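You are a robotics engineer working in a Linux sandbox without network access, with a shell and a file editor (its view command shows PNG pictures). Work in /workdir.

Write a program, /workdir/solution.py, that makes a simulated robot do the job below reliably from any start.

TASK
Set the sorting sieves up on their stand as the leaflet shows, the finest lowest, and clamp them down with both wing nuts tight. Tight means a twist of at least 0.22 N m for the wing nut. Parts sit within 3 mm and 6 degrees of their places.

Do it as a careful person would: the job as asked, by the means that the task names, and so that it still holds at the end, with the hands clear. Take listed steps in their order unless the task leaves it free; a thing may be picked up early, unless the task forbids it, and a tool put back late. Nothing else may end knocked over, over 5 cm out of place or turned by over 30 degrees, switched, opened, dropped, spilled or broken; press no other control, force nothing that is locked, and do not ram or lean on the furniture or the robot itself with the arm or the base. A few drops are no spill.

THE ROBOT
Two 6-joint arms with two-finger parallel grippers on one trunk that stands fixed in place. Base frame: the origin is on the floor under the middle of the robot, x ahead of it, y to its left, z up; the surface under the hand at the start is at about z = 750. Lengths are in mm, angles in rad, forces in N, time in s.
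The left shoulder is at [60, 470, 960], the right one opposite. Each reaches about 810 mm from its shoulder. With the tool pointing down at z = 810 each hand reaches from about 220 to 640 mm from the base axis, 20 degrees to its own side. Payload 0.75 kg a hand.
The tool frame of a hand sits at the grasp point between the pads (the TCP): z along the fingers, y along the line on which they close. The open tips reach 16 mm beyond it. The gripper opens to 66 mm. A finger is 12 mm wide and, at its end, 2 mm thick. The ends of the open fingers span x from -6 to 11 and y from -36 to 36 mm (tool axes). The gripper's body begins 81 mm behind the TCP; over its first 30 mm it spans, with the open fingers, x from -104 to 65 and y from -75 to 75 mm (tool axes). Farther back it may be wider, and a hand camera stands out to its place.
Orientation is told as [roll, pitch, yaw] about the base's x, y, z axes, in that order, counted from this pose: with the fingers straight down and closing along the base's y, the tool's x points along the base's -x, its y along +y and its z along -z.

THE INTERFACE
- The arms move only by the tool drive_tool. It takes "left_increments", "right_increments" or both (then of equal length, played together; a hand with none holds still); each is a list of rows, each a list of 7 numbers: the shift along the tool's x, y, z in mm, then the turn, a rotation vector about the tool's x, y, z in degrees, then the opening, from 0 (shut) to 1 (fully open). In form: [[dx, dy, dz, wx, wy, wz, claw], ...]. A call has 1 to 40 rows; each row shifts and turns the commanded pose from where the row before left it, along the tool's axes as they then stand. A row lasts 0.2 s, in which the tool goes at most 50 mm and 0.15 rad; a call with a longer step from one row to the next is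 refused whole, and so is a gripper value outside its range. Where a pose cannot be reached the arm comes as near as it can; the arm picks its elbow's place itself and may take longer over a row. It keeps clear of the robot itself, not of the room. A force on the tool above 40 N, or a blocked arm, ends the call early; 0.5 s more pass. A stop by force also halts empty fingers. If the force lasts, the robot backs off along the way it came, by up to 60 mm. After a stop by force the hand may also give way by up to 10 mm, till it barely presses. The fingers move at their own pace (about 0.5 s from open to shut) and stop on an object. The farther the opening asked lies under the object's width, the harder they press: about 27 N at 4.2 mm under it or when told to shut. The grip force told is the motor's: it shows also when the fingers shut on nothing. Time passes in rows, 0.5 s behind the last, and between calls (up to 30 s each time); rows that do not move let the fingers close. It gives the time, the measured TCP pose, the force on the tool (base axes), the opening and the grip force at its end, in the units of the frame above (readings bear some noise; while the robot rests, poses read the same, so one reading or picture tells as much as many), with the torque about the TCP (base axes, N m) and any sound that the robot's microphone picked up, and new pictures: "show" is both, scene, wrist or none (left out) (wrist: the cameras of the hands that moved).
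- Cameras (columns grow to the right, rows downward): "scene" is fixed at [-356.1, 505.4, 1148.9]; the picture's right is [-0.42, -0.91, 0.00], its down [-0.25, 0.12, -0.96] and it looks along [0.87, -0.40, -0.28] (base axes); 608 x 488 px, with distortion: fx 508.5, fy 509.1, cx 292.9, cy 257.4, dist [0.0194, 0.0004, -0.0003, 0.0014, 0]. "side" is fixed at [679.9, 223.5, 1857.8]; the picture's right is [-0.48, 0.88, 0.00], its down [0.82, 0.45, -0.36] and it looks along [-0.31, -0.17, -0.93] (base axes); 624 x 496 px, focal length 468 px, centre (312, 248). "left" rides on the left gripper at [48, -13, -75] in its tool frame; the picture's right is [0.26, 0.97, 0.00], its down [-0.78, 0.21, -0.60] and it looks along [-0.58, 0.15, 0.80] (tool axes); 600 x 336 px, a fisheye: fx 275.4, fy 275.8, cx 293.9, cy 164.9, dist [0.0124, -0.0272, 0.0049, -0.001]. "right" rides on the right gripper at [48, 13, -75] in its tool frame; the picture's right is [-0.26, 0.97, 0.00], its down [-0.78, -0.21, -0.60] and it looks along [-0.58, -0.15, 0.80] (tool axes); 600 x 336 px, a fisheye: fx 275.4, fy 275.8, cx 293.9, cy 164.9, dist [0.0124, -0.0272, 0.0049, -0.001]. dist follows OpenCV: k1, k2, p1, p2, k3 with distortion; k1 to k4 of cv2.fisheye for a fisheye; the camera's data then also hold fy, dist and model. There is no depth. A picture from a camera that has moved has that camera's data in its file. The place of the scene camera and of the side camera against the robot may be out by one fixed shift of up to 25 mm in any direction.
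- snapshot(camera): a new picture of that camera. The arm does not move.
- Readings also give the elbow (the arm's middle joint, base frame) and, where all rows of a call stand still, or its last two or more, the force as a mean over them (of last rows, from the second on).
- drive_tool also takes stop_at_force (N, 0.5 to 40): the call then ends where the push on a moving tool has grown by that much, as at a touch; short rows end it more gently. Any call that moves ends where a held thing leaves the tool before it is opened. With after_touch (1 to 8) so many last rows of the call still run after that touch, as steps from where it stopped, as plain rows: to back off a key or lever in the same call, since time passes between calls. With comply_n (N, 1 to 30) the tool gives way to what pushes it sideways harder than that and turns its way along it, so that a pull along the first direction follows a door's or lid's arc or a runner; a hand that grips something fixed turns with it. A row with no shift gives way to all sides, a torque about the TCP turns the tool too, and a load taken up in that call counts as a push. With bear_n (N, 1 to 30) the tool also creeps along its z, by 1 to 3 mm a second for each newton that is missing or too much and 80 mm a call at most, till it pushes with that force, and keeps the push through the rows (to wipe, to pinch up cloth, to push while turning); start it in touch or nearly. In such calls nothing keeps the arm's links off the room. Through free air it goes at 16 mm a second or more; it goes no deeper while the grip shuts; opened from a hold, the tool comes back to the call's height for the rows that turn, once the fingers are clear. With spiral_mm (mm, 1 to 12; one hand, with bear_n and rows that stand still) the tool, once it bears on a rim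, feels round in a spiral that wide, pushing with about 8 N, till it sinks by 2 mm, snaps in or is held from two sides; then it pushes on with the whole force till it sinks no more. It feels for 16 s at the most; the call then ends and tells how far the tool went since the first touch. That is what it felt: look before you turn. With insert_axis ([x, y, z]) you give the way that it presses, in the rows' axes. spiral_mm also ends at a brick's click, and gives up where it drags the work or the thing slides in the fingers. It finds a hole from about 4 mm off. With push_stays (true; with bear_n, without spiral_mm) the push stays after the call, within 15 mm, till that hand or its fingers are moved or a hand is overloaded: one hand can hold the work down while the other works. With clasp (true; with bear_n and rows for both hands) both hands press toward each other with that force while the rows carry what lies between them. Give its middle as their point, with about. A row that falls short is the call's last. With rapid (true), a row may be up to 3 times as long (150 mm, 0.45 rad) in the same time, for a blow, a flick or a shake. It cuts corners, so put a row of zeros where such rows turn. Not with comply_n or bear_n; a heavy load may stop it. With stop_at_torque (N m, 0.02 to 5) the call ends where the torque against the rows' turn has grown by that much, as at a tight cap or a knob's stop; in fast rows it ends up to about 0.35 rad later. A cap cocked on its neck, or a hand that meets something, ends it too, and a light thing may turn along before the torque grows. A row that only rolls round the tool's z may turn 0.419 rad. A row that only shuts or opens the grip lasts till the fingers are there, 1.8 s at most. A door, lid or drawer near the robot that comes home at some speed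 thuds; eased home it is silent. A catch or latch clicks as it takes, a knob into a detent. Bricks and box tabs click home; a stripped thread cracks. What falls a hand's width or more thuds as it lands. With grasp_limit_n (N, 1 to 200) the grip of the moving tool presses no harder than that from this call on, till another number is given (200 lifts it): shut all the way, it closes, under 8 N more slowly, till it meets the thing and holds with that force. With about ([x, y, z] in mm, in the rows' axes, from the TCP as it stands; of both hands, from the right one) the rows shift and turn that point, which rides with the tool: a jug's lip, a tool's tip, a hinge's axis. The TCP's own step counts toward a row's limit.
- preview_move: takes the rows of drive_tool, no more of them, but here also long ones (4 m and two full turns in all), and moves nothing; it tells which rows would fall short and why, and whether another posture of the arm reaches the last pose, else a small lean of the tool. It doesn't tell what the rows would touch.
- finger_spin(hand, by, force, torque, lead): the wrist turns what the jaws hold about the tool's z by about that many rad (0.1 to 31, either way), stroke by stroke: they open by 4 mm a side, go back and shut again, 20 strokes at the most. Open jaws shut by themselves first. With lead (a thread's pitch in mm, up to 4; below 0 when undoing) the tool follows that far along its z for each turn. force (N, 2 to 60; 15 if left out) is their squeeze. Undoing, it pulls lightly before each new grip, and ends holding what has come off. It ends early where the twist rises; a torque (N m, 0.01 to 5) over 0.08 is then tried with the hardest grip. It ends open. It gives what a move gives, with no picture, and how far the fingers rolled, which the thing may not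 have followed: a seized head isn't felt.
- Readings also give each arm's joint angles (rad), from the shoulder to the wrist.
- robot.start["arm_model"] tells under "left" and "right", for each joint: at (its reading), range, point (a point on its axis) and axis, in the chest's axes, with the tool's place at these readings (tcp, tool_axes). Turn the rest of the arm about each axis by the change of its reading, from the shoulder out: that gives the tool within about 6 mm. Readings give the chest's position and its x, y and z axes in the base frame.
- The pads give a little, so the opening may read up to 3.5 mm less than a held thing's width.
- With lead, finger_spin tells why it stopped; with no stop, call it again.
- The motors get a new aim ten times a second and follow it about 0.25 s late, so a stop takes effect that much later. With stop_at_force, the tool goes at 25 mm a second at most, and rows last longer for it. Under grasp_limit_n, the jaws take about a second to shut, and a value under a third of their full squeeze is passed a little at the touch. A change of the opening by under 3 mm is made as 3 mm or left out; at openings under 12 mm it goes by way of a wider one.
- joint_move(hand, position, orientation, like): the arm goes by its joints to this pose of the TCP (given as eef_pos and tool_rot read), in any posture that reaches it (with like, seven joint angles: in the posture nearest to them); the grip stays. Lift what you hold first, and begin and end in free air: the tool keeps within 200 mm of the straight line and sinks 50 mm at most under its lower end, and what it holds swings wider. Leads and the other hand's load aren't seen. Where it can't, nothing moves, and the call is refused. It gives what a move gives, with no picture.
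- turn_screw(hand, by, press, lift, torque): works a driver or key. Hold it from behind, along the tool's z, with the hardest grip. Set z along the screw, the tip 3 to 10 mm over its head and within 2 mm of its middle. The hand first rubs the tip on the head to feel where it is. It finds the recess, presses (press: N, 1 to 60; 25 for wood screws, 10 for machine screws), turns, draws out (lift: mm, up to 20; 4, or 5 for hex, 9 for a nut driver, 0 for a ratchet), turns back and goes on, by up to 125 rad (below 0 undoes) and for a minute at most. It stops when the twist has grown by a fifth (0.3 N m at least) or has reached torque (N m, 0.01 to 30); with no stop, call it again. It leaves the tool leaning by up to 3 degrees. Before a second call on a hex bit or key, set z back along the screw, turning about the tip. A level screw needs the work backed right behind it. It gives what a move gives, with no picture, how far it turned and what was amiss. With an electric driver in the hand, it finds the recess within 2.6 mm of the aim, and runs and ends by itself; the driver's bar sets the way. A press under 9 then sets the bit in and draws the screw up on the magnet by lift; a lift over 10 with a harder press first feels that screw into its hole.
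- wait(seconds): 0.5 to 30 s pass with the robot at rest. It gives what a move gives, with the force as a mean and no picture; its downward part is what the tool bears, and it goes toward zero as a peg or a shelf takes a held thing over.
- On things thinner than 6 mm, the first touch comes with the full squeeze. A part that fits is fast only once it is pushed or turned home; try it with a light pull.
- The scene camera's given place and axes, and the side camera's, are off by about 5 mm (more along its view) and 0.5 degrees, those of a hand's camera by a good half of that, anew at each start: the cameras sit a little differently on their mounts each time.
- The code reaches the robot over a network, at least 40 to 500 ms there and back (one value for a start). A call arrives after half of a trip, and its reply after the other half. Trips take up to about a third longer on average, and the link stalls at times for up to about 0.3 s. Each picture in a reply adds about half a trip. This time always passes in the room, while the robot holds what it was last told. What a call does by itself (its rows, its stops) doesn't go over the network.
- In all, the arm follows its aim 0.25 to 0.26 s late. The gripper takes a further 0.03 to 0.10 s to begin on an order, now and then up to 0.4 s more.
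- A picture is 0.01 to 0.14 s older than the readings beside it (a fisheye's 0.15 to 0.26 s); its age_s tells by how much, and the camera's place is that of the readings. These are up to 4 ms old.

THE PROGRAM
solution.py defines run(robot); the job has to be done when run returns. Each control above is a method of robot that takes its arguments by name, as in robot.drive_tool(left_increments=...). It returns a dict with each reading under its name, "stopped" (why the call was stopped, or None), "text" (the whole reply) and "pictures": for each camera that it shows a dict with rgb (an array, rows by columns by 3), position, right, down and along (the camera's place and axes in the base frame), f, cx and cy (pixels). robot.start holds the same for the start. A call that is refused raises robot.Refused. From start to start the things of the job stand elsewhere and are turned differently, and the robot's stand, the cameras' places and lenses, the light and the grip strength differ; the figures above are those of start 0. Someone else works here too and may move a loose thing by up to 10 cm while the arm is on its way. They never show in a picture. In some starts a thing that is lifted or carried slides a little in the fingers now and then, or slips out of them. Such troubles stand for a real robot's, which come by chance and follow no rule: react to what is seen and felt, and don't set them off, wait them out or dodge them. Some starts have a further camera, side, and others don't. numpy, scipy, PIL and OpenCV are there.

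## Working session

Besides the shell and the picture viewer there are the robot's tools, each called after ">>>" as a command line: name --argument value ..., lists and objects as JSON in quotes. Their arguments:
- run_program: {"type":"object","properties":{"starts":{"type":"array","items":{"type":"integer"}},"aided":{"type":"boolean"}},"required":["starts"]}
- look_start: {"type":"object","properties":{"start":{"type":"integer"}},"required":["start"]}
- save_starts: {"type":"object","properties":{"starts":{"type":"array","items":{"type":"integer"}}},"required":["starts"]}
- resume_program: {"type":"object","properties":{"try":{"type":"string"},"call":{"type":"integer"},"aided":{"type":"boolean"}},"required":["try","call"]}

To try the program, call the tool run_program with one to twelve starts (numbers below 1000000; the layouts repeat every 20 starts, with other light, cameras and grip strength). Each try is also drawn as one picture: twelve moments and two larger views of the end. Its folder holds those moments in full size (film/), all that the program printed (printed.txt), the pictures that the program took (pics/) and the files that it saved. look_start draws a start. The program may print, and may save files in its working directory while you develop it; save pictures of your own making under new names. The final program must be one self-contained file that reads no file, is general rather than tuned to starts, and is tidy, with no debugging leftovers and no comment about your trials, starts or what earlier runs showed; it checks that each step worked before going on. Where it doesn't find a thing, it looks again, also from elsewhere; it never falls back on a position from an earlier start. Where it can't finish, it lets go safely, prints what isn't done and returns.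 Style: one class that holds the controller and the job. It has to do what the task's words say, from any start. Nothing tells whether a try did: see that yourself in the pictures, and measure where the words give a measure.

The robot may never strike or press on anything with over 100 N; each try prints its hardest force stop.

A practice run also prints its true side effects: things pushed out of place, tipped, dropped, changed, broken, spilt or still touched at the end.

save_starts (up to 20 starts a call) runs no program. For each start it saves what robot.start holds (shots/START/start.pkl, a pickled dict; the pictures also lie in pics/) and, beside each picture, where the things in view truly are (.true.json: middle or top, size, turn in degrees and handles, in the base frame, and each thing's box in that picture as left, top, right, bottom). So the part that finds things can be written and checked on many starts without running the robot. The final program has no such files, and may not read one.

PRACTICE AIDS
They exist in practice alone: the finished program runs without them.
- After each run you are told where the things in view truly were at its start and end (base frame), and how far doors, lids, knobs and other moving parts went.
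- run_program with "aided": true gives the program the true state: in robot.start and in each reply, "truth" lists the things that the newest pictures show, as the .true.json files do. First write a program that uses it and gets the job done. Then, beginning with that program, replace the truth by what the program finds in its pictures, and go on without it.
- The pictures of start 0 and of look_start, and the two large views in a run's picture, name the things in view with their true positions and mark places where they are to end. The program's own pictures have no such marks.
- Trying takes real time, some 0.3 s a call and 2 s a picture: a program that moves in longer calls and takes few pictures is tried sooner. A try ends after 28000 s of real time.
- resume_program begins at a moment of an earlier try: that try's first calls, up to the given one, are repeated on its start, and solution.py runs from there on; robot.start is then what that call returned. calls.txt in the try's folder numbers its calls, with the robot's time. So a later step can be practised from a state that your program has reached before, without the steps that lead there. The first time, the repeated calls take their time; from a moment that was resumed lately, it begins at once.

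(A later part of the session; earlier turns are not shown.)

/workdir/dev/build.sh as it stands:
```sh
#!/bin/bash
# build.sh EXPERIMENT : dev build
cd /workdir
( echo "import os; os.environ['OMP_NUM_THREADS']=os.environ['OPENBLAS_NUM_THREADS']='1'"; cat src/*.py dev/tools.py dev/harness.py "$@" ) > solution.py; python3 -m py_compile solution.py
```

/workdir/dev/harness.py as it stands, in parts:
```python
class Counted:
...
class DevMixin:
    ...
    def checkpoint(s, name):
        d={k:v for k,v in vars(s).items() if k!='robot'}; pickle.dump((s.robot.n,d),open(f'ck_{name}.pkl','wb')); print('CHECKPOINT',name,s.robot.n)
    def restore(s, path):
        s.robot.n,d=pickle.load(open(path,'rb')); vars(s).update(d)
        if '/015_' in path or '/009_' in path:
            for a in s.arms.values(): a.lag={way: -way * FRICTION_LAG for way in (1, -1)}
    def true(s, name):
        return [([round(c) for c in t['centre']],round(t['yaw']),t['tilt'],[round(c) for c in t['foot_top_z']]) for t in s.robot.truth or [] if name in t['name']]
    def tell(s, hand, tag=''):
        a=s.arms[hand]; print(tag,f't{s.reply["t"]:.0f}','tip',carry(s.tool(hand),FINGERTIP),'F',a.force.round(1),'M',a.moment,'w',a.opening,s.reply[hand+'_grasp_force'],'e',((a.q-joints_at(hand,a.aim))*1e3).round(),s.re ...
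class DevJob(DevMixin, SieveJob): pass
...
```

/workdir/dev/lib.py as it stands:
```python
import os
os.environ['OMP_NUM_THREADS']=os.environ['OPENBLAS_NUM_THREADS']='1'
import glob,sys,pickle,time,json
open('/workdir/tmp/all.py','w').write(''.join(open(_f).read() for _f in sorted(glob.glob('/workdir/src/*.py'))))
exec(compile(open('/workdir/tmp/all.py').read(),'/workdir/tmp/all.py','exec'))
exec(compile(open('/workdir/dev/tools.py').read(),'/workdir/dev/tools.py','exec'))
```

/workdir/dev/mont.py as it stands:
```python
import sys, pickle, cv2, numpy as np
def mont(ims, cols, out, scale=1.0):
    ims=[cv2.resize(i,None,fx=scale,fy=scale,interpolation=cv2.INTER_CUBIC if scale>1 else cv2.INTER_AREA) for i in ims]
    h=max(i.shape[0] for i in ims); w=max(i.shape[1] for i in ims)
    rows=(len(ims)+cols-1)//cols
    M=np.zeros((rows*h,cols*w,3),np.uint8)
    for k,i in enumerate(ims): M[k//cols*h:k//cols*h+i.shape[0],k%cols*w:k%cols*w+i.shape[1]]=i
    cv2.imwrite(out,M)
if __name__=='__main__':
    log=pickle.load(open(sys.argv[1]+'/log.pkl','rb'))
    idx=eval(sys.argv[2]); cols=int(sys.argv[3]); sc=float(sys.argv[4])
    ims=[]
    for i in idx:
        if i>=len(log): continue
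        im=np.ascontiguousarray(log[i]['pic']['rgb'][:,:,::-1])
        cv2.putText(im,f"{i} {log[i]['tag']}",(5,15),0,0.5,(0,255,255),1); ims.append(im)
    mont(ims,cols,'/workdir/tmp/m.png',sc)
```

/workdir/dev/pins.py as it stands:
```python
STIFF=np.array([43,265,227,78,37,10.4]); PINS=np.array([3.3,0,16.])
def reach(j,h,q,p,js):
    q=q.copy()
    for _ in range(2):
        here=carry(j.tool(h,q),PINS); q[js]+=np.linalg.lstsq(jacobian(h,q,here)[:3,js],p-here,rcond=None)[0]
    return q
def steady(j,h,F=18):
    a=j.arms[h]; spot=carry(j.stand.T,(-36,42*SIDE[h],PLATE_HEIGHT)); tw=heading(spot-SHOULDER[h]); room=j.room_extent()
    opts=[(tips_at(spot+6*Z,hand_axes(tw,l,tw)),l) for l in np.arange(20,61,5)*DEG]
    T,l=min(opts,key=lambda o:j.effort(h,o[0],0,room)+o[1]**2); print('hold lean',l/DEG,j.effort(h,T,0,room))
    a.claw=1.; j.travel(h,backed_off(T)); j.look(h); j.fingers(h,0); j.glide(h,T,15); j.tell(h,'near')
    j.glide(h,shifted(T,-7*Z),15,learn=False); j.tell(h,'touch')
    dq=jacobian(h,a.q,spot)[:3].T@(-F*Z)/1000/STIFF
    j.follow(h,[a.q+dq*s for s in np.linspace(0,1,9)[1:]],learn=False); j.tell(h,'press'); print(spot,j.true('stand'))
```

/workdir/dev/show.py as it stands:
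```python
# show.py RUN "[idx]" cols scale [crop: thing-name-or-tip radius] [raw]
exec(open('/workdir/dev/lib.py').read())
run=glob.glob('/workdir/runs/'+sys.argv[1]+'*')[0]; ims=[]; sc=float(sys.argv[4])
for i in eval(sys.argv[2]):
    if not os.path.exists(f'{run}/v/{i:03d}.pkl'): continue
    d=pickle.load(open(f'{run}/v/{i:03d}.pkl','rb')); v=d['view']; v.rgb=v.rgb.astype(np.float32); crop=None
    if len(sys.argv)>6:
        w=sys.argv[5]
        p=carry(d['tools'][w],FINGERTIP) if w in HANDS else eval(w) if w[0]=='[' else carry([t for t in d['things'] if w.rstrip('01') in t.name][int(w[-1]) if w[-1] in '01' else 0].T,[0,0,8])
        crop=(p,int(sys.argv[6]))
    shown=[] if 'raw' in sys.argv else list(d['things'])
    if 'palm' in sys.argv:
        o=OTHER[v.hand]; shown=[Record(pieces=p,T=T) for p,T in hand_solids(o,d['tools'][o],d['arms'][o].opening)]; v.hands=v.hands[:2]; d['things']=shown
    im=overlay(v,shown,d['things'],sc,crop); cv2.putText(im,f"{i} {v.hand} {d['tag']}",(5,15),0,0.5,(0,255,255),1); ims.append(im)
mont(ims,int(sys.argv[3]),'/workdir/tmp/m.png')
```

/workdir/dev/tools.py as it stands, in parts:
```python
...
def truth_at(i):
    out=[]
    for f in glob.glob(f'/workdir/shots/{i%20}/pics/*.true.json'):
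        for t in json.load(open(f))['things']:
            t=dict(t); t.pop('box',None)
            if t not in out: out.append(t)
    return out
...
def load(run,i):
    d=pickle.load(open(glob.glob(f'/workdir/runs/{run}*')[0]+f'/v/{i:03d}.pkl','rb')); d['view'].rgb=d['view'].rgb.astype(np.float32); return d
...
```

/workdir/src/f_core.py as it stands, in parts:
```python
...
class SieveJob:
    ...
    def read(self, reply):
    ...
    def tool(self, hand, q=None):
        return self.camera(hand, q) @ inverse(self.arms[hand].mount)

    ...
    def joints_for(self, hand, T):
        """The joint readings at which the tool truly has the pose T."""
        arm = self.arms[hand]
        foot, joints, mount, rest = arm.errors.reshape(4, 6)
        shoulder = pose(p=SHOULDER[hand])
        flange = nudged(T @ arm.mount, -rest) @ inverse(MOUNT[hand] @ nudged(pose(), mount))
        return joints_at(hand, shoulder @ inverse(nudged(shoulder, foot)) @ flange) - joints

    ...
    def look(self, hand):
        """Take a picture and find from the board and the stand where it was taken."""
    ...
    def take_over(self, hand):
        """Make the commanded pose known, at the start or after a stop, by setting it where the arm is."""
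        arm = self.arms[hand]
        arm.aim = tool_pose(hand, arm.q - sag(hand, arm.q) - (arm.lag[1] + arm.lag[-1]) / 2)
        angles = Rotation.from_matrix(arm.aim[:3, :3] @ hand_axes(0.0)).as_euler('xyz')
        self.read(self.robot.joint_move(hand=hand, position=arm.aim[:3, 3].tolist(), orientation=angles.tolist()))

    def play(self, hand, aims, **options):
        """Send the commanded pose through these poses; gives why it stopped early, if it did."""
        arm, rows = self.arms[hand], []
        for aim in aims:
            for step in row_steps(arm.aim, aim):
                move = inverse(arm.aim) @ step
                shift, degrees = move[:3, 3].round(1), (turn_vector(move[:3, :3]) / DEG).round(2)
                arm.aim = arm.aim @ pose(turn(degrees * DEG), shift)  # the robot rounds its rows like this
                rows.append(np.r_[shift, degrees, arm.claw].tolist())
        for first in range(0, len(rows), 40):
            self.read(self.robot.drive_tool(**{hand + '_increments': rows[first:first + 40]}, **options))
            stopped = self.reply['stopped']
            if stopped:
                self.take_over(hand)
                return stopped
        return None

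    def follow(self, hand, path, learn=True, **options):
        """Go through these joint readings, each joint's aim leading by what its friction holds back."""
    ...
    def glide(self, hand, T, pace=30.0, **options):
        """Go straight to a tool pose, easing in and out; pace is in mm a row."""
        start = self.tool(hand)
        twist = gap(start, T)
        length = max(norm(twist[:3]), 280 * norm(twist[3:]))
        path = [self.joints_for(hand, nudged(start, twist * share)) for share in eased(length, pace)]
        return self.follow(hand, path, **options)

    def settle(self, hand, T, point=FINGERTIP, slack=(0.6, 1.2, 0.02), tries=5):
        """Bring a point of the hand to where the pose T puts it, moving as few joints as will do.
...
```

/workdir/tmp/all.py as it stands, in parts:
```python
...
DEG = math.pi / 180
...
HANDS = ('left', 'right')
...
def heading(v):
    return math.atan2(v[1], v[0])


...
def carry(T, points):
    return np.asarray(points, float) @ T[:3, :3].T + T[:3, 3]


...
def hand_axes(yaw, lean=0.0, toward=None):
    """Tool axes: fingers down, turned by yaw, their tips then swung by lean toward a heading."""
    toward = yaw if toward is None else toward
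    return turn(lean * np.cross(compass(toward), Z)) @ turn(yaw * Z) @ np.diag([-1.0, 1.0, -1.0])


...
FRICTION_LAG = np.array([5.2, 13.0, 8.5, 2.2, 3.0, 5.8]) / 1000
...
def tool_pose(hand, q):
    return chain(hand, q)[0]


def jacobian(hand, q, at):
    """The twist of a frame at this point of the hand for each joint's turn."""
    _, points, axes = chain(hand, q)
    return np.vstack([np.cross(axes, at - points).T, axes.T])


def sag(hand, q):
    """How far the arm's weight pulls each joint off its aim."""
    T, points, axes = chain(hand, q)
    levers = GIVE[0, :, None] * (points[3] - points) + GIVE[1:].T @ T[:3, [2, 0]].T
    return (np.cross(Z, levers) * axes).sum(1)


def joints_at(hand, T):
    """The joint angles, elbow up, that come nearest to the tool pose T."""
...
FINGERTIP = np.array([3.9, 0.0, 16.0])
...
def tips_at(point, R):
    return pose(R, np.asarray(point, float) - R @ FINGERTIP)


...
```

View /workdir/runs/021_start19/film.png

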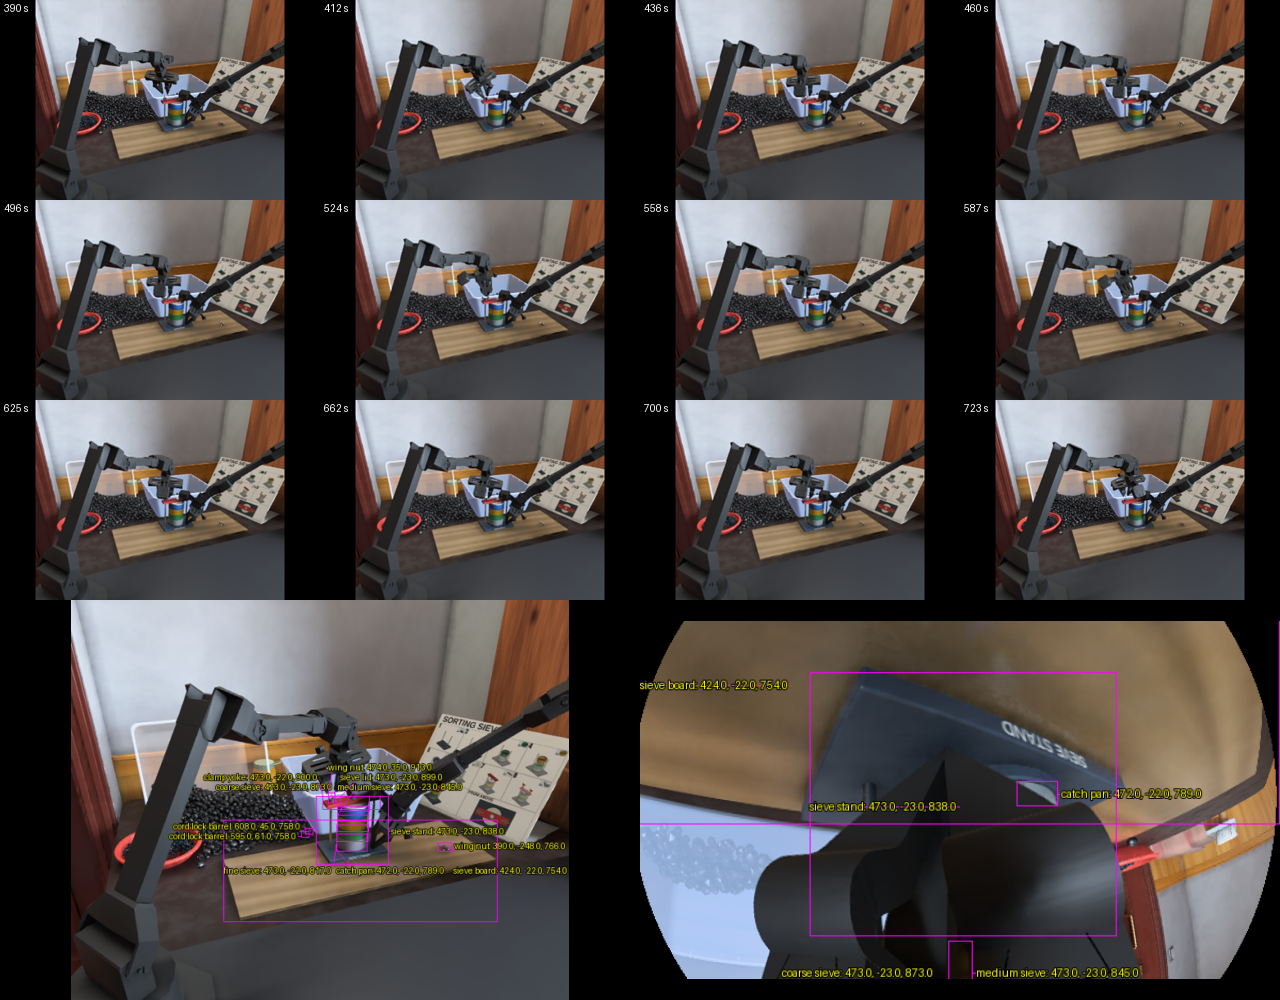

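```bash
cd /workdir && python3 -c "import mujoco; print(mujoco.__version__)"
python3 - <<'EOF'
p='src/f_core.py'; s=open(p).read()
s=s.replace('''                self.take_over(hand)
                return stopped''','''                for one in HANDS:
                    self.take_over(one)
                return stopped''')
open(p,'w').write(s)
EOF
cat > dev/e13.py <<'EOF'
def run(robot):
  try:
    j=DevJob(Counted(robot)); j.restore('/workdir/runs/021_start19/ck_six.pkl'); h='left'; a=j.arms[h]
    for k in HANDS: j.arms[k].lag={way: -way * FRICTION_LAG for way in (1, -1)}; j.take_over(k)
    nut=lambda:[t for t in j.true('wing') if t[0][2]>850]
    r=j.arms['right']; spot=carry(j.tool('right'),FINGERTIP); dq=jacobian('right',r.q,spot)[:3].T@(-18*Z)/1000/STIFF
    j.follow('right',[r.q+dq*s for s in np.linspace(0,1,9)[1:]],learn=False); j.tell('right')
    foot=np.array([473.7,35.2,903.2]); a.claw=22/66
    w=nut()[0][1]*DEG
    T=min([tips_at(foot+28*Z,hand_axes(w+k*math.pi)) for k in (0,1)],key=lambda T:j.joints_for(h,T)[5]); j.glide(h,T); j.settle(h,T); j.look(h)
    rel=lambda:(carry(j.tool(h),PINS)-foot).round(1)
    j.follow(h,[reach(j,h,a.q,foot+z*Z,[1,3,4]) for z in (24,19,14,10.5,9,9)]); print(rel(),a.q); j.foot=foot; j.checkpoint('in')
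    q0=a.q.copy(); p=carry(j.tool(h),PINS); r=q0[5]; off=sag(h,q0); step=.15
    for k in range(60):
        r+=step; st=j.play(h,[tool_pose(h,reach(j,h,np.r_[q0[:5],r],p,[3,4])-off)]*2)
        lag=(joints_at(h,a.aim)-a.q+off)[5]
        print(round(heading(j.tool(h)[:3,1])/DEG),nut()[0][1:],rel(),'M %.2f lag %.2f'%(a.moment[2],lag*10.4),a.opening,j.true('stand')[0][:2],j.true('yoke')[0][2:],st or '')
        step=.15 if k<4 else .05 if lag>.02 else .1
        if r>2.8 or lag>.16 or abs(j.true('stand')[0][1]+91)>8 or 'heard' in j.reply: break
  except Exception: traceback.print_exc(file=sys.stdout)
  print(' '*3000)
EOF
dev/build.sh dev/pins.py dev/e13.py
```

```text
3.10.0
```

>>> resume_program --try "021_start19" --call 329 --aided true

```text
start 19: the program ran to its end; ended at 726 s after 3 calls; force stops 0; side effects: sv base is still touched; picture: runs/022_start19/film.png
truly, at the start (base frame, mm): catch pan middle [480.0, -275.0, 776.0], turned -90.0 degrees; fine sieve middle [375.0, 125.0, 776.0], turned -65.0 degrees; medium sieve middle [335.0, -161.0, 776.0], turned 87.0 degrees; coarse sieve middle [480.0, 235.0, 776.0], turned -15.0 degrees; sieve lid middle [329.0, 253.0, 774.0], turned 100.0 degrees; clamp yoke middle [360.0, -20.0, 764.0], turned -90.0 degrees; wing nut middle [485.0, -160.0, 768.0], turned -90.0 degrees; wing nut middle [393.0, -245.0, 766.0], turned 58.0 degrees; sieve board middle [425.0, -20.0, 754.0], turned -90.0 degrees; sieve stand middle [475.0, -20.0, 838.0], turned -90.0 degrees; cord lock barrel middle [595.0, 61.0, 758.0], turned 119.0 degrees; cord lock plunger middle [583.0, 120.0, 754.0], turned 10.0 degrees; cord lock barrel middle [602.0, 87.0, 758.0], turned -33.0 degrees; cord lock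 plunger middle [584.0, 142.0, 754.0], turned -132.0 degrees; cord lock barrel middle [608.0, 45.0, 758.0], turned 121.0 degrees; cord lock barrel middle [616.0, 69.0, 758.0], turned 16.0 degrees
truly, at the end (base frame, mm): catch pan middle [472.0, -22.0, 789.0], turned -49.0 degrees; fine sieve middle [473.0, -22.0, 817.0], turned 36.0 degrees; medium sieve middle [473.0, -23.0, 845.0], turned -80.0 degrees; coarse sieve middle [473.0, -23.0, 873.0], turned 13.0 degrees; sieve lid middle [473.0, -23.0, 899.0], turned -66.0 degrees; clamp yoke middle [473.0, -22.0, 900.0], turned -92.0 degrees; wing nut middle [474.0, 35.0, 913.0], turned 153.0 degrees; wing nut middle [390.0, -248.0, 766.0], turned 58.0 degrees; sieve board middle [424.0, -22.0, 754.0], turned -90.0 degrees; sieve stand middle [473.0, -23.0, 838.0], turned -91.0 degrees; cord lock plunger middle [585.0, 46.0, 754.0], turned -74.0 degrees; cord lock plunger middle [577.0, 62.0, 754.0], turned -98.0 degrees; cord lock barrel middle [595.0, 61.0, 758.0], turned 119.0 degrees; cord lock plunger middle [585.0, 75.0, 754.0], turned -100.0 degrees; cord lock barrel middle [608.0, 45.0, 758.0], turned 121.0 degrees; cord lock plunger middle [586.0, 96.0, 754.0], turned 163.0 degrees
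```

```bash
cd /workdir && sed -E 's/ +/ /g' runs/022_start19/printed.txt | cut -c1-300
```

```text
 t726 tip [435.79 -65.1 773.85] F [ 4.6 4.8 18.8] M [ 0.26 -0.2 0.02] w 0.0 25.0 e [ 1. -32. -27. -5. -37. 1.] 
Traceback (most recent call last):
 File "solution.py", line 1223, in run
 T=min([tips_at(foot+28*Z,hand_axes(w+k*math.pi)) for k in (0,1)],key=lambda T:j.joints_for(h,T)[5]); j.glide(h,T); j.settle(h,T); j.look(h)
 ~~~~~~~^^^^^
 File "solution.py", line 903, in glide
 return self.follow(hand, path, **options)
 ~~~~~~~~~~~^^^^^^^^^^^^^^^^^^^^^^^
 File "solution.py", line 1173, in follow
 arm=s.arms[hand]; q0,aim0,t0=arm.q,joints_at(hand,arm.aim),s.reply['t']; r=super().follow(hand,path,*a,**k)
 ~~~~~~~~~~~~~~^^^^^^^^^^^^^^^^^^
 File "solution.py", line 881, in follow
 raise Setback(f'the {hand} arm does not reach that far')
<run_path>.Setback: the left arm does not reach that far
 
```

```bash
cd /workdir && sed -i 's/; j.glide(h,T); j.settle(h,T)/; j.follow(h,paced([a.q,j.joints_for(h,shifted(j.tool(h),15*Z)),j.joints_for(h,shifted(T,15*Z)),j.joints_for(h,T)],40)); j.settle(h,T)/' dev/e13.py && dev/build.sh dev/pins.py dev/e13.py
```

```text
(no output)
```

>>> resume_program --try "021_start19" --call 329 --aided true

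```text
start 19: the program ran to its end; ended at 726 s after 3 calls; force stops 0; side effects: sv base is still touched; picture: runs/023_start19/film.png
truly, at the start (base frame, mm): catch pan middle [480.0, -275.0, 776.0], turned -90.0 degrees; fine sieve middle [375.0, 125.0, 776.0], turned -65.0 degrees; medium sieve middle [335.0, -161.0, 776.0], turned 87.0 degrees; coarse sieve middle [480.0, 235.0, 776.0], turned -15.0 degrees; sieve lid middle [329.0, 253.0, 774.0], turned 100.0 degrees; clamp yoke middle [360.0, -20.0, 764.0], turned -90.0 degrees; wing nut middle [485.0, -160.0, 768.0], turned -90.0 degrees; wing nut middle [393.0, -245.0, 766.0], turned 58.0 degrees; sieve board middle [425.0, -20.0, 754.0], turned -90.0 degrees; sieve stand middle [475.0, -20.0, 838.0], turned -90.0 degrees; cord lock barrel middle [595.0, 61.0, 758.0], turned 119.0 degrees; cord lock plunger middle [583.0, 120.0, 754.0], turned 10.0 degrees; cord lock barrel middle [602.0, 87.0, 758.0], turned -33.0 degrees; cord lock plunger middle [584.0, 142.0, 754.0], turned -132.0 degrees; cord lock barrel middle [608.0, 45.0, 758.0], turned 121.0 degrees; cord lock barrel middle [616.0, 69.0, 758.0], turned 16.0 degrees
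truly, at the end (base frame, mm): catch pan middle [472.0, -22.0, 789.0], turned -49.0 degrees; fine sieve middle [473.0, -22.0, 817.0], turned 36.0 degrees; medium sieve middle [473.0, -23.0, 845.0], turned -80.0 degrees; coarse sieve middle [473.0, -23.0, 873.0], turned 13.0 degrees; sieve lid middle [473.0, -23.0, 899.0], turned -66.0 degrees; clamp yoke middle [473.0, -22.0, 900.0], turned -92.0 degrees; wing nut middle [474.0, 35.0, 913.0], turned 153.0 degrees; wing nut middle [390.0, -248.0, 766.0], turned 58.0 degrees; sieve board middle [424.0, -22.0, 754.0], turned -90.0 degrees; sieve stand middle [473.0, -23.0, 838.0], turned -91.0 degrees; cord lock plunger middle [585.0, 46.0, 754.0], turned -74.0 degrees; cord lock plunger middle [577.0, 62.0, 754.0], turned -98.0 degrees; cord lock barrel middle [595.0, 61.0, 758.0], turned 119.0 degrees; cord lock barrel middle [608.0, 45.0, 758.0], turned 121.0 degrees; cord lock plunger middle [585.0, 75.0, 754.0], turned -100.0 degrees; cord lock plunger middle [586.0, 96.0, 754.0], turned 163.0 degrees
```

```bash
cd /workdir && sed -E 's/ +/ /g' runs/023_start19/printed.txt | cut -c1-300
```

```text
 t726 tip [435.77 -64.92 773.83] F [ 4.2 4.6 18.2] M [ 0.24 -0.31 -0.05] w 0.0 26.2 e [ -1. -31. -29. 12. -36. -12.] 
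Traceback (most recent call last):
 File "solution.py", line 1223, in run
 T=min([tips_at(foot+28*Z,hand_axes(w+k*math.pi)) for k in (0,1)],key=lambda T:j.joints_for(h,T)[5]); j.follow(h,paced([a.q,j.joints_for(h,shifted(j.tool(h),15*Z)),j.joints_for(h,shifted(T,15*Z)),j.joints_for(h,T)],40)); j.settle(h,T); j.look(h)
 ~~~~~~~~^^^^^^^^^^^^^^^^^^^^^^^^^^^^^^^^^^^^^^^^^^^^^^^^^^^^^^^^^^^^^^^^^^^^^^^^^^^^^^^^^^^^^^^^^^^^^^^^^^^^^^^^^^^^^
 File "solution.py", line 1173, in follow
 arm=s.arms[hand]; q0,aim0,t0=arm.q,joints_at(hand,arm.aim),s.reply['t']; r=super().follow(hand,path,*a,**k)
 ~~~~~~~~~~~~~~^^^^^^^^^^^^^^^^^^
 File "solution.py", line 881, in follow
 raise Setback(f'the {hand} arm does not reach that far')
<run_path>.Setback: the left arm does not reach that far
 
```

```bash
cd /workdir && sed -i 's/hand_axes(w+k\*math.pi))/hand_axes(w+k*math.pi,12*DEG,-46*DEG))/; s/reach(j,h,a.q,foot+z\*Z/reach(j,h,a.q,foot+[1,-1,z]/' dev/e13.py && dev/build.sh dev/pins.py dev/e13.py
```

```text
(no output)
```

>>> resume_program --try "021_start19" --call 329 --aided true

```text
start 19: the program ran to its end; ended at 766 s after 37 calls; force stops 0; side effects: sv base is still touched; sv nut0 is still touched; picture: runs/024_start19/film.png
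truly, at the start (base frame, mm): catch pan middle [480.0, -275.0, 776.0], turned -90.0 degrees; fine sieve middle [375.0, 125.0, 776.0], turned -65.0 degrees; medium sieve middle [335.0, -161.0, 776.0], turned 87.0 degrees; coarse sieve middle [480.0, 235.0, 776.0], turned -15.0 degrees; sieve lid middle [329.0, 253.0, 774.0], turned 100.0 degrees; clamp yoke middle [360.0, -20.0, 764.0], turned -90.0 degrees; wing nut middle [485.0, -160.0, 768.0], turned -90.0 degrees; wing nut middle [393.0, -245.0, 766.0], turned 58.0 degrees; sieve board middle [425.0, -20.0, 754.0], turned -90.0 degrees; sieve stand middle [475.0, -20.0, 838.0], turned -90.0 degrees; cord lock barrel middle [595.0, 61.0, 758.0], turned 119.0 degrees; cord lock plunger middle [583.0, 120.0, 754.0], turned 10.0 degrees; cord lock barrel middle [602.0, 87.0, 758.0], turned -33.0 degrees; cord lock plunger middle [584.0, 142.0, 754.0], turned -132.0 degrees; cord lock barrel middle [608.0, 45.0, 758.0], turned 121.0 degrees; cord lock barrel middle [616.0, 69.0, 758.0], turned 16.0 degrees
truly, at the end (base frame, mm): catch pan middle [472.0, -24.0, 789.0], turned -49.0 degrees; fine sieve middle [472.0, -24.0, 817.0], turned 36.0 degrees; medium sieve middle [472.0, -24.0, 845.0], turned -80.0 degrees; coarse sieve middle [472.0, -24.0, 873.0], turned 12.0 degrees; sieve lid middle [472.0, -24.0, 899.0], turned -66.0 degrees; clamp yoke middle [472.0, -23.0, 901.0], turned -91.0 degrees; wing nut middle [473.0, 34.0, 912.0], turned 19.0 degrees; wing nut middle [390.0, -249.0, 766.0], turned 58.0 degrees; sieve board middle [423.0, -23.0, 754.0], turned -90.0 degrees; sieve stand middle [472.0, -24.0, 838.0], turned -91.0 degrees; cord lock plunger middle [585.0, 46.0, 754.0], turned -74.0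 degrees; cord lock plunger middle [577.0, 62.0, 754.0], turned -98.0 degrees; cord lock barrel middle [595.0, 61.0, 758.0], turned 119.0 degrees; cord lock barrel middle [608.0, 45.0, 758.0], turned 121.0 degrees; cord lock plunger middle [585.0, 75.0, 754.0], turned -100.0 degrees; cord lock plunger middle [586.0, 96.0, 754.0], turned 163.0 degrees
```

```bash
cd /workdir && sed -E 's/ +/ /g' runs/024_start19/printed.txt | cut -c1-300
```

```text
 t726 tip [435.82 -64.81 773.83] F [ 3.8 4.2 19.1] M [ 0.25 -0.31 -0.04] w 0.0 26.2 e [ -0. -31. -28. 8. -39. -11.] 
 look#87 c335 t732 left run 0.60/470 [ 2.4 2.4 0.2 1.1 -2.9 9.8]
[ 0.7 -2. 11.7] [-0.78 0.83 0.72 -0.11 1.4 -0.36]
CHECKPOINT in 336
55 (153, 0, [903, 922]) [ 0.2 -1.1 11.2] M 0.10 lag 0.08 21.5 ([472, -23, 838], -91) (3, [892, 909]) 
47 (153, 0, [903, 922]) [ 0.6 -1.5 11.2] M 0.08 lag 0.07 21.4 ([472, -23, 838], -91) (3, [892, 909]) 
38 (153, 0, [903, 922]) [-0.7 -0.9 13.3] M 0.12 lag 0.04 21.4 ([472, -23, 838], -91) (3, [892, 909]) 
30 (153, 0, [903, 922]) [ 0.3 -1.5 10.8] M 0.10 lag 0.11 21.4 ([472, -23, 838], -91) (3, [892, 909]) 
22 (153, 0, [903, 922]) [ 0.7 -0.4 12.2] M 0.09 lag 0.07 21.4 ([472, -23, 838], -91) (3, [892, 909]) 
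16 (153, 0, [903, 922]) [ 2.1 0. 12.9] M 0.10 lag 0.08 21.4 ([472, -23, 838], -91) (3, [892, 909]) 
10 (151, 0, [903, 922]) [ 2.6 0.1 12.8] M 0.12 lag 0.04 21.6 ([472, -23, 838], -91) (3, [892, 909]) 
5 (146, 0, [903, 922]) [ 2.5 -0.1 12.8] M 0.15 lag 0.05 21.7 ([472, -23, 838], -91) (3, [892, 909]) 
-1 (140, 0, [903, 922]) [ 1.9 0.5 13.4] M 0.13 lag 0.11 21.6 ([472, -23, 838], -91) (3, [892, 909]) 
-7 (134, 0, [903, 922]) [ 2.4 -0.1 11.8] M 0.07 lag 0.05 21.5 ([472, -23, 838], -91) (3, [892, 909]) 
-12 (129, 0, [903, 922]) [ 1.1 1.1 12.7] M 0.14 lag 0.07 21.8 ([472, -23, 838], -91) (3, [892, 909]) 
-18 (124, 0, [903, 922]) [ 2.2 -0.5 13.7] M 0.15 lag 0.12 21.7 ([472, -23, 838], -91) (3, [892, 909]) 
-24 (118, 0, [903, 922]) [ 2.3 -1.1 12. ] M 0.12 lag 0.07 21.7 ([472, -23, 838], -91) (3, [892, 909]) 
-30 (112, 0, [903, 922]) [ 1.7 -0.5 12.3] M 0.15 lag 0.04 21.8 ([472, -23, 838], -91) (3, [892, 909]) 
-35 (105, 0, [903, 922]) [ 1.9 -0.8 13.6] M 0.10 lag 0.07 21.5 ([472, -23, 838], -91) (3, [892, 909]) 
-41 (101, 0, [903, 922]) [ 1.6 -0.5 13.3] M 0.19 lag 0.11 21.8 ([472, -23, 838], -91) (3, [892, 910]) 
-47 (95, 0, [903, 922]) [ 1.5 -1. 12.1] M 0.15 lag 0.07 21.8 ([472, -23, 838], -91) (3, [892, 910]) 
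-53 (89, 0, [903, 922]) [ 1.4 -0.6 13.5] M 0.14 lag 0.05 21.8 ([472, -23, 838], -91) (3, [892, 910]) 
-59 (84, 0, [903, 922]) [ 1.3 -0.9 13.3] M 0.17 lag 0.11 22.1 ([472, -23, 838], -91) (3, [892, 910]) 
-65 (78, 0, [903, 922]) [ 0.7 -1.1 12.6] M 0.16 lag 0.08 22.0 ([472, -23, 838], -91) (3, [892, 910]) 
-70 (70, 0, [903, 922]) [ 0.9 -1.1 11.2] M 0.12 lag 0.10 21.8 ([472, -23, 838], -91) (3, [892, 910]) 
-76 (65, 0, [903, 922]) [ 0.6 -0.8 11.5] M 0.16 lag 0.13 21.8 ([472, -23, 838], -91) (3, [892, 910]) 
-82 (60, 0, [903, 922]) [ 0.1 -0.6 13.2] M 0.20 lag 0.04 21.8 ([472, -23, 838], -91) (3, [892, 910]) 
-88 (54, 0, [903, 922]) [ 0.1 -0.9 11.9] M 0.20 lag 0.03 22.0 ([472, -23, 838], -91) (4, [892, 911]) 
-94 (48, 0, [903, 922]) [-0.1 -0.9 11.8] M 0.21 lag 0.07 22.1 ([472, -23, 838], -91) (4, [892, 911]) 
-99 (43, 0, [903, 922]) [-0.4 -0.7 12.4] M 0.20 lag 0.16 22.1 ([472, -23, 838], -91) (4, [892, 911]) 
-105 (38, 0, [903, 922]) [-0.4 -1. 13.4] M 0.24 lag 0.09 22.1 ([472, -23, 838], -91) (4, [891, 911]) 
-111 (32, 0, [903, 922]) [-0.6 -0.8 13.1] M 0.24 lag 0.11 22.0 ([472, -24, 838], -91) (4, [891, 911]) 
-117 (25, 0, [903, 922]) [-0.4 -0.3 13. ] M 0.14 lag 0.04 21.8 ([472, -24, 838], -91) (4, [891, 911]) 
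-122 (19, 0, [903, 922]) [-0.4 -0.2 12.8] M 0.16 lag 0.05 21.7 ([472, -24, 838], -91) (4, [891, 911]) 
 
```

```bash
cd /workdir
cat > tmp/t_n.py <<'EOF'
exec(open('/workdir/dev/lib.py').read())
for i in range(20):
    T=truth_at(i); s=[t for t in T if t['name']=='sieve stand'][0]['centre'][:2]
    print(i,s,[([int(c) for c in t['centre']],int(t['yaw']),t['tilt'],[int(c) for c in t['foot_top_z']]) for t in T if t['name']=='wing nut'])
EOF
python3 tmp/t_n.py
```

```text
0 [475.0, -20.0] [([475, -138, 766], -56, 90, [759, 774]), ([332, -308, 766], -174, 90, [759, 774])]
1 [575.0, 80.0] [([454, -89, 766], 120, 90, [759, 774]), ([422, -148, 766], -145, 90, [759, 774])]
2 [475.0, -20.0] [([498, -176, 766], 37, 90, [759, 774]), ([405, -264, 766], 65, 90, [759, 774])]
3 [525.0, 30.0] [([451, -101, 766], 97, 90, [759, 774]), ([364, 36, 766], 85, 90, [759, 774])]
4 [575.0, 30.0] [([639, 202, 766], 57, 90, [759, 774]), ([498, -92, 766], -98, 90, [759, 774])]
5 [475.0, -70.0] [([488, 82, 766], -126, 90, [759, 774]), ([384, -349, 766], -84, 90, [759, 774])]
6 [525.0, -70.0] [([455, -318, 766], 104, 90, [759, 774]), ([380, -323, 766], -114, 90, [759, 774])]
7 [525.0, -70.0] [([552, -234, 766], 87, 90, [759, 774]), ([443, -80, 766], -31, 90, [759, 774])]
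8 [575.0, -20.0] [([515, -280, 766], -81, 90, [759, 774]), ([440, -300, 766], -81, 90, [759, 774])]
9 [475.0, -20.0] [([461, 130, 766], -132, 90, [759, 774]), ([378, -310, 766], -107, 90, [759, 774])]
10 [525.0, 30.0] [([518, 193, 766], -25, 90, [754, 779]), ([386, -216, 766], 61, 90, [754, 779])]
11 [475.0, -20.0] [([456, 103, 766], -130, 90, [759, 774]), ([320, -308, 766], -59, 90, [759, 774])]
12 [475.0, -20.0] [([295, -286, 757], 11, 90, [745, 770]), ([371, -205, 766], 119, 90, [759, 774])]
13 [425.0, -120.0] [([435, -260, 768], -90, 0, [759, 778]), ([280, -399, 766], 74, 90, [759, 774])]
14 [575.0, 30.0] [([586, 156, 766], 96, 90, [759, 774]), ([400, -224, 758], -60, 135, [746, 770])]
15 [475.0, -20.0] [([452, -138, 766], -10, 90, [759, 774]), ([389, -269, 766], -7, 90, [759, 774])]
16 [575.0, -120.0] [([390, -423, 759], 106, 0, [750, 769]), ([425, -300, 766], -129, 90, [759, 774])]
17 [475.0, -70.0] [([498, -196, 766], -68, 90, [759, 774]), ([332, -351, 766], 155, 90, [759, 774])]
18 [475.0, -20.0] [([480, -191, 766], 82, 90, [759, 774]), ([399, -284, 766], -129, 90, [759, 774])]
19 [475.0, -20.0] [([485, -160, 768], -90, 0, [759, 778]), ([393, -245, 766], 58, 90, [759, 774])]
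```

```bash
cd /workdir && cat > tmp/t_n.py <<'EOF'
exec(open('/workdir/dev/lib.py').read())
for run in ('014_start8','014_start19','015_start8','015_start19'):
    times={int(l.split()[0]):float(l.split()[1]) for l in open(f'runs/{run}/calls.txt') if l[0].isdigit()}
    last=None; out=[]
    for f in sorted(glob.glob(f'runs/{run}/v/*.pkl')):
        d=pickle.load(open(f,'rb')); s=[(int(t['centre'][0]),int(t['centre'][1]),int(t['foot_top_z'][0])) for t in d['truth'] if t['name']=='wing nut' and t['tilt']>45 and t['centre'][2]<770]
        if s!=last: out.append((round(times.get(d['call'],0)),s)); last=s
    print(run,out[:7])
EOF
python3 tmp/t_n.py; cat runs/002_start0/calls.txt | tail -1
```

```text
014_start8 [(4, [(515, -280, 759), (440, -300, 759)]), (60, [(516, -282, 754), (441, -303, 754)])]
014_start19 [(4, [(393, -245, 759)]), (45, [(394, -243, 754)])]
015_start8 [(4, [(515, -280, 759), (440, -300, 759)]), (53, [(515, -277, 754), (440, -298, 754)])]
015_start19 [(4, [(393, -245, 759)]), (46, [(392, -247, 754)])]
60 81.0 s snapshot
```

```bash
cd /workdir; python3 dev/show.py 017 "[84,85]" 1 2
```

```text
(no output)
```

View /workdir/tmp/m.png

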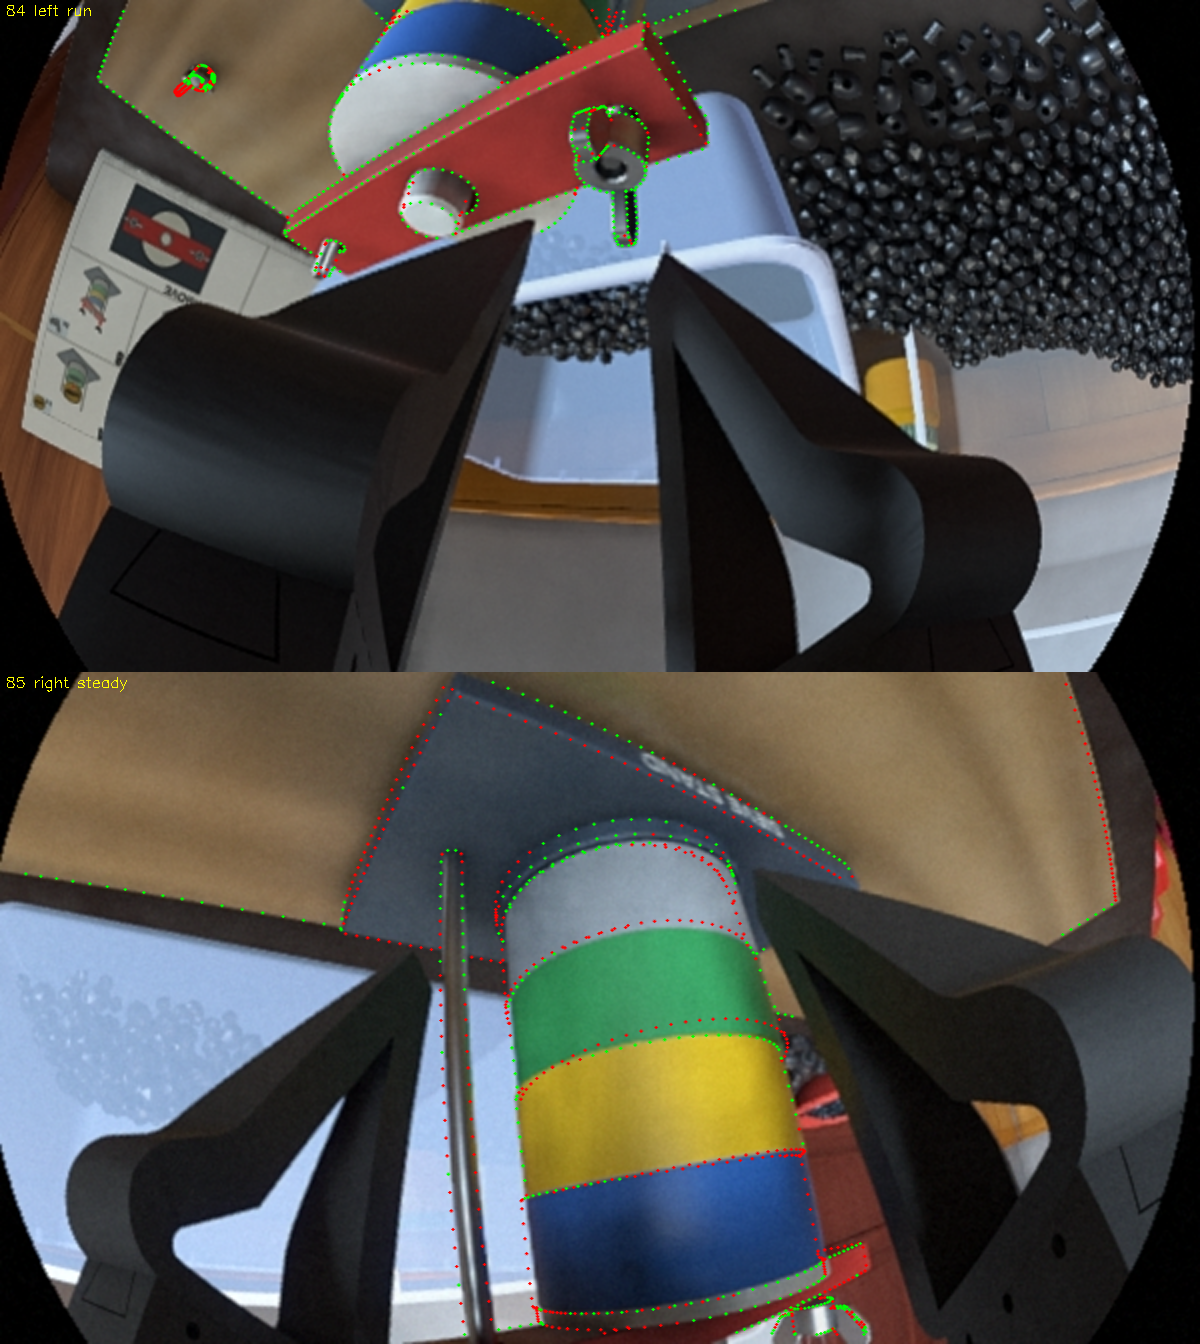

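```bash
cd /workdir && cat tmp/t_plan.py; python3 - <<'EOF'
import sys; sys.path.insert(0,'dev')
import cv2,glob
from mont import mont
ims=[]
for i in range(20):
    f=glob.glob(f'shots/{i}/pics/*left.png')[0]; im=cv2.resize(cv2.imread(f),None,fx=.55,fy=.55,interpolation=cv2.INTER_AREA); cv2.putText(im,str(i),(5,15),0,.5,(0,255,255)); ims.append(im)
mont(ims,4,'tmp/m.png')
EOF
```

```text
exec(open('/workdir/dev/lib.py').read())
KIND={'catch pan':'sieve','fine sieve':'sieve','medium sieve':'sieve','coarse sieve':'sieve','sieve lid':'lid','clamp yoke':'yoke','wing nut':'nut'}
H={'catch pan':12,'fine sieve':40,'medium sieve':68,'coarse sieve':96,'sieve lid':124,'clamp yoke':134}
for i in eval(sys.argv[1]):
    st=pickle.load(open(f'/workdir/shots/{i}/start.pkl','rb'))
    j=SieveJob(Record(start=st,snapshot=lambda camera:st)); j.things=true_things(i); j.board,j.stand=j.things[:2]
    for h in HANDS: j.arms[h].view=j.picture(h)
    print('start',i,j.stand.T[:2,3])
    for p in j.things[2:]:
        p.kind=KIND[p.name]; t0=time.time()
        if p.kind=='nut':
            goals=[g for s in (-1,1) for g in alike('lid',j.stand.T@pose(p=(0,s*58,151)))]
            starts=[p.T] if p.truth['tilt']<10 else [pose(turn((p.truth['yaw']*DEG+f)*Z)@turn(90*DEG*X),p.truth['centre'])@pose(p=-9*Z) for f in (0,math.pi)]
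        else: goals=alike(p.kind,j.stand.T@pose(p=H[p.name]*Z)); starts=[p.T]
        for s in starts:
            t0=time.time(); m=j.best_move(p,s,goals); t1=time.time()
            if not m: print('  ',p.name,'NONE',round(t1-t0,1)); continue
            G=m.goal@m.grasp
            try:
                P=j.best_post(OTHER[m.hand],p,m.goal,[G,backed_off(G)]); e=carry(P,MOUNT[OTHER[m.hand]][:3,3])-m.goal[:3,3]
                post=f'post d{norm(e):.0f} az{heading(e)/DEG:.0f} el{math.asin(unit(e)[2])/DEG:.0f}'
            except Setback as x: post='NOPOST'
            print('  ',p.name,m.hand,f'eff {m.effort:.2f} lean {math.acos(-G[2,2])/DEG:.0f} cam {"above" if G[2,0]>0 else "below"} {t1-t0:.1f}s',post,f'{time.time()-t1:.1f}s')
```

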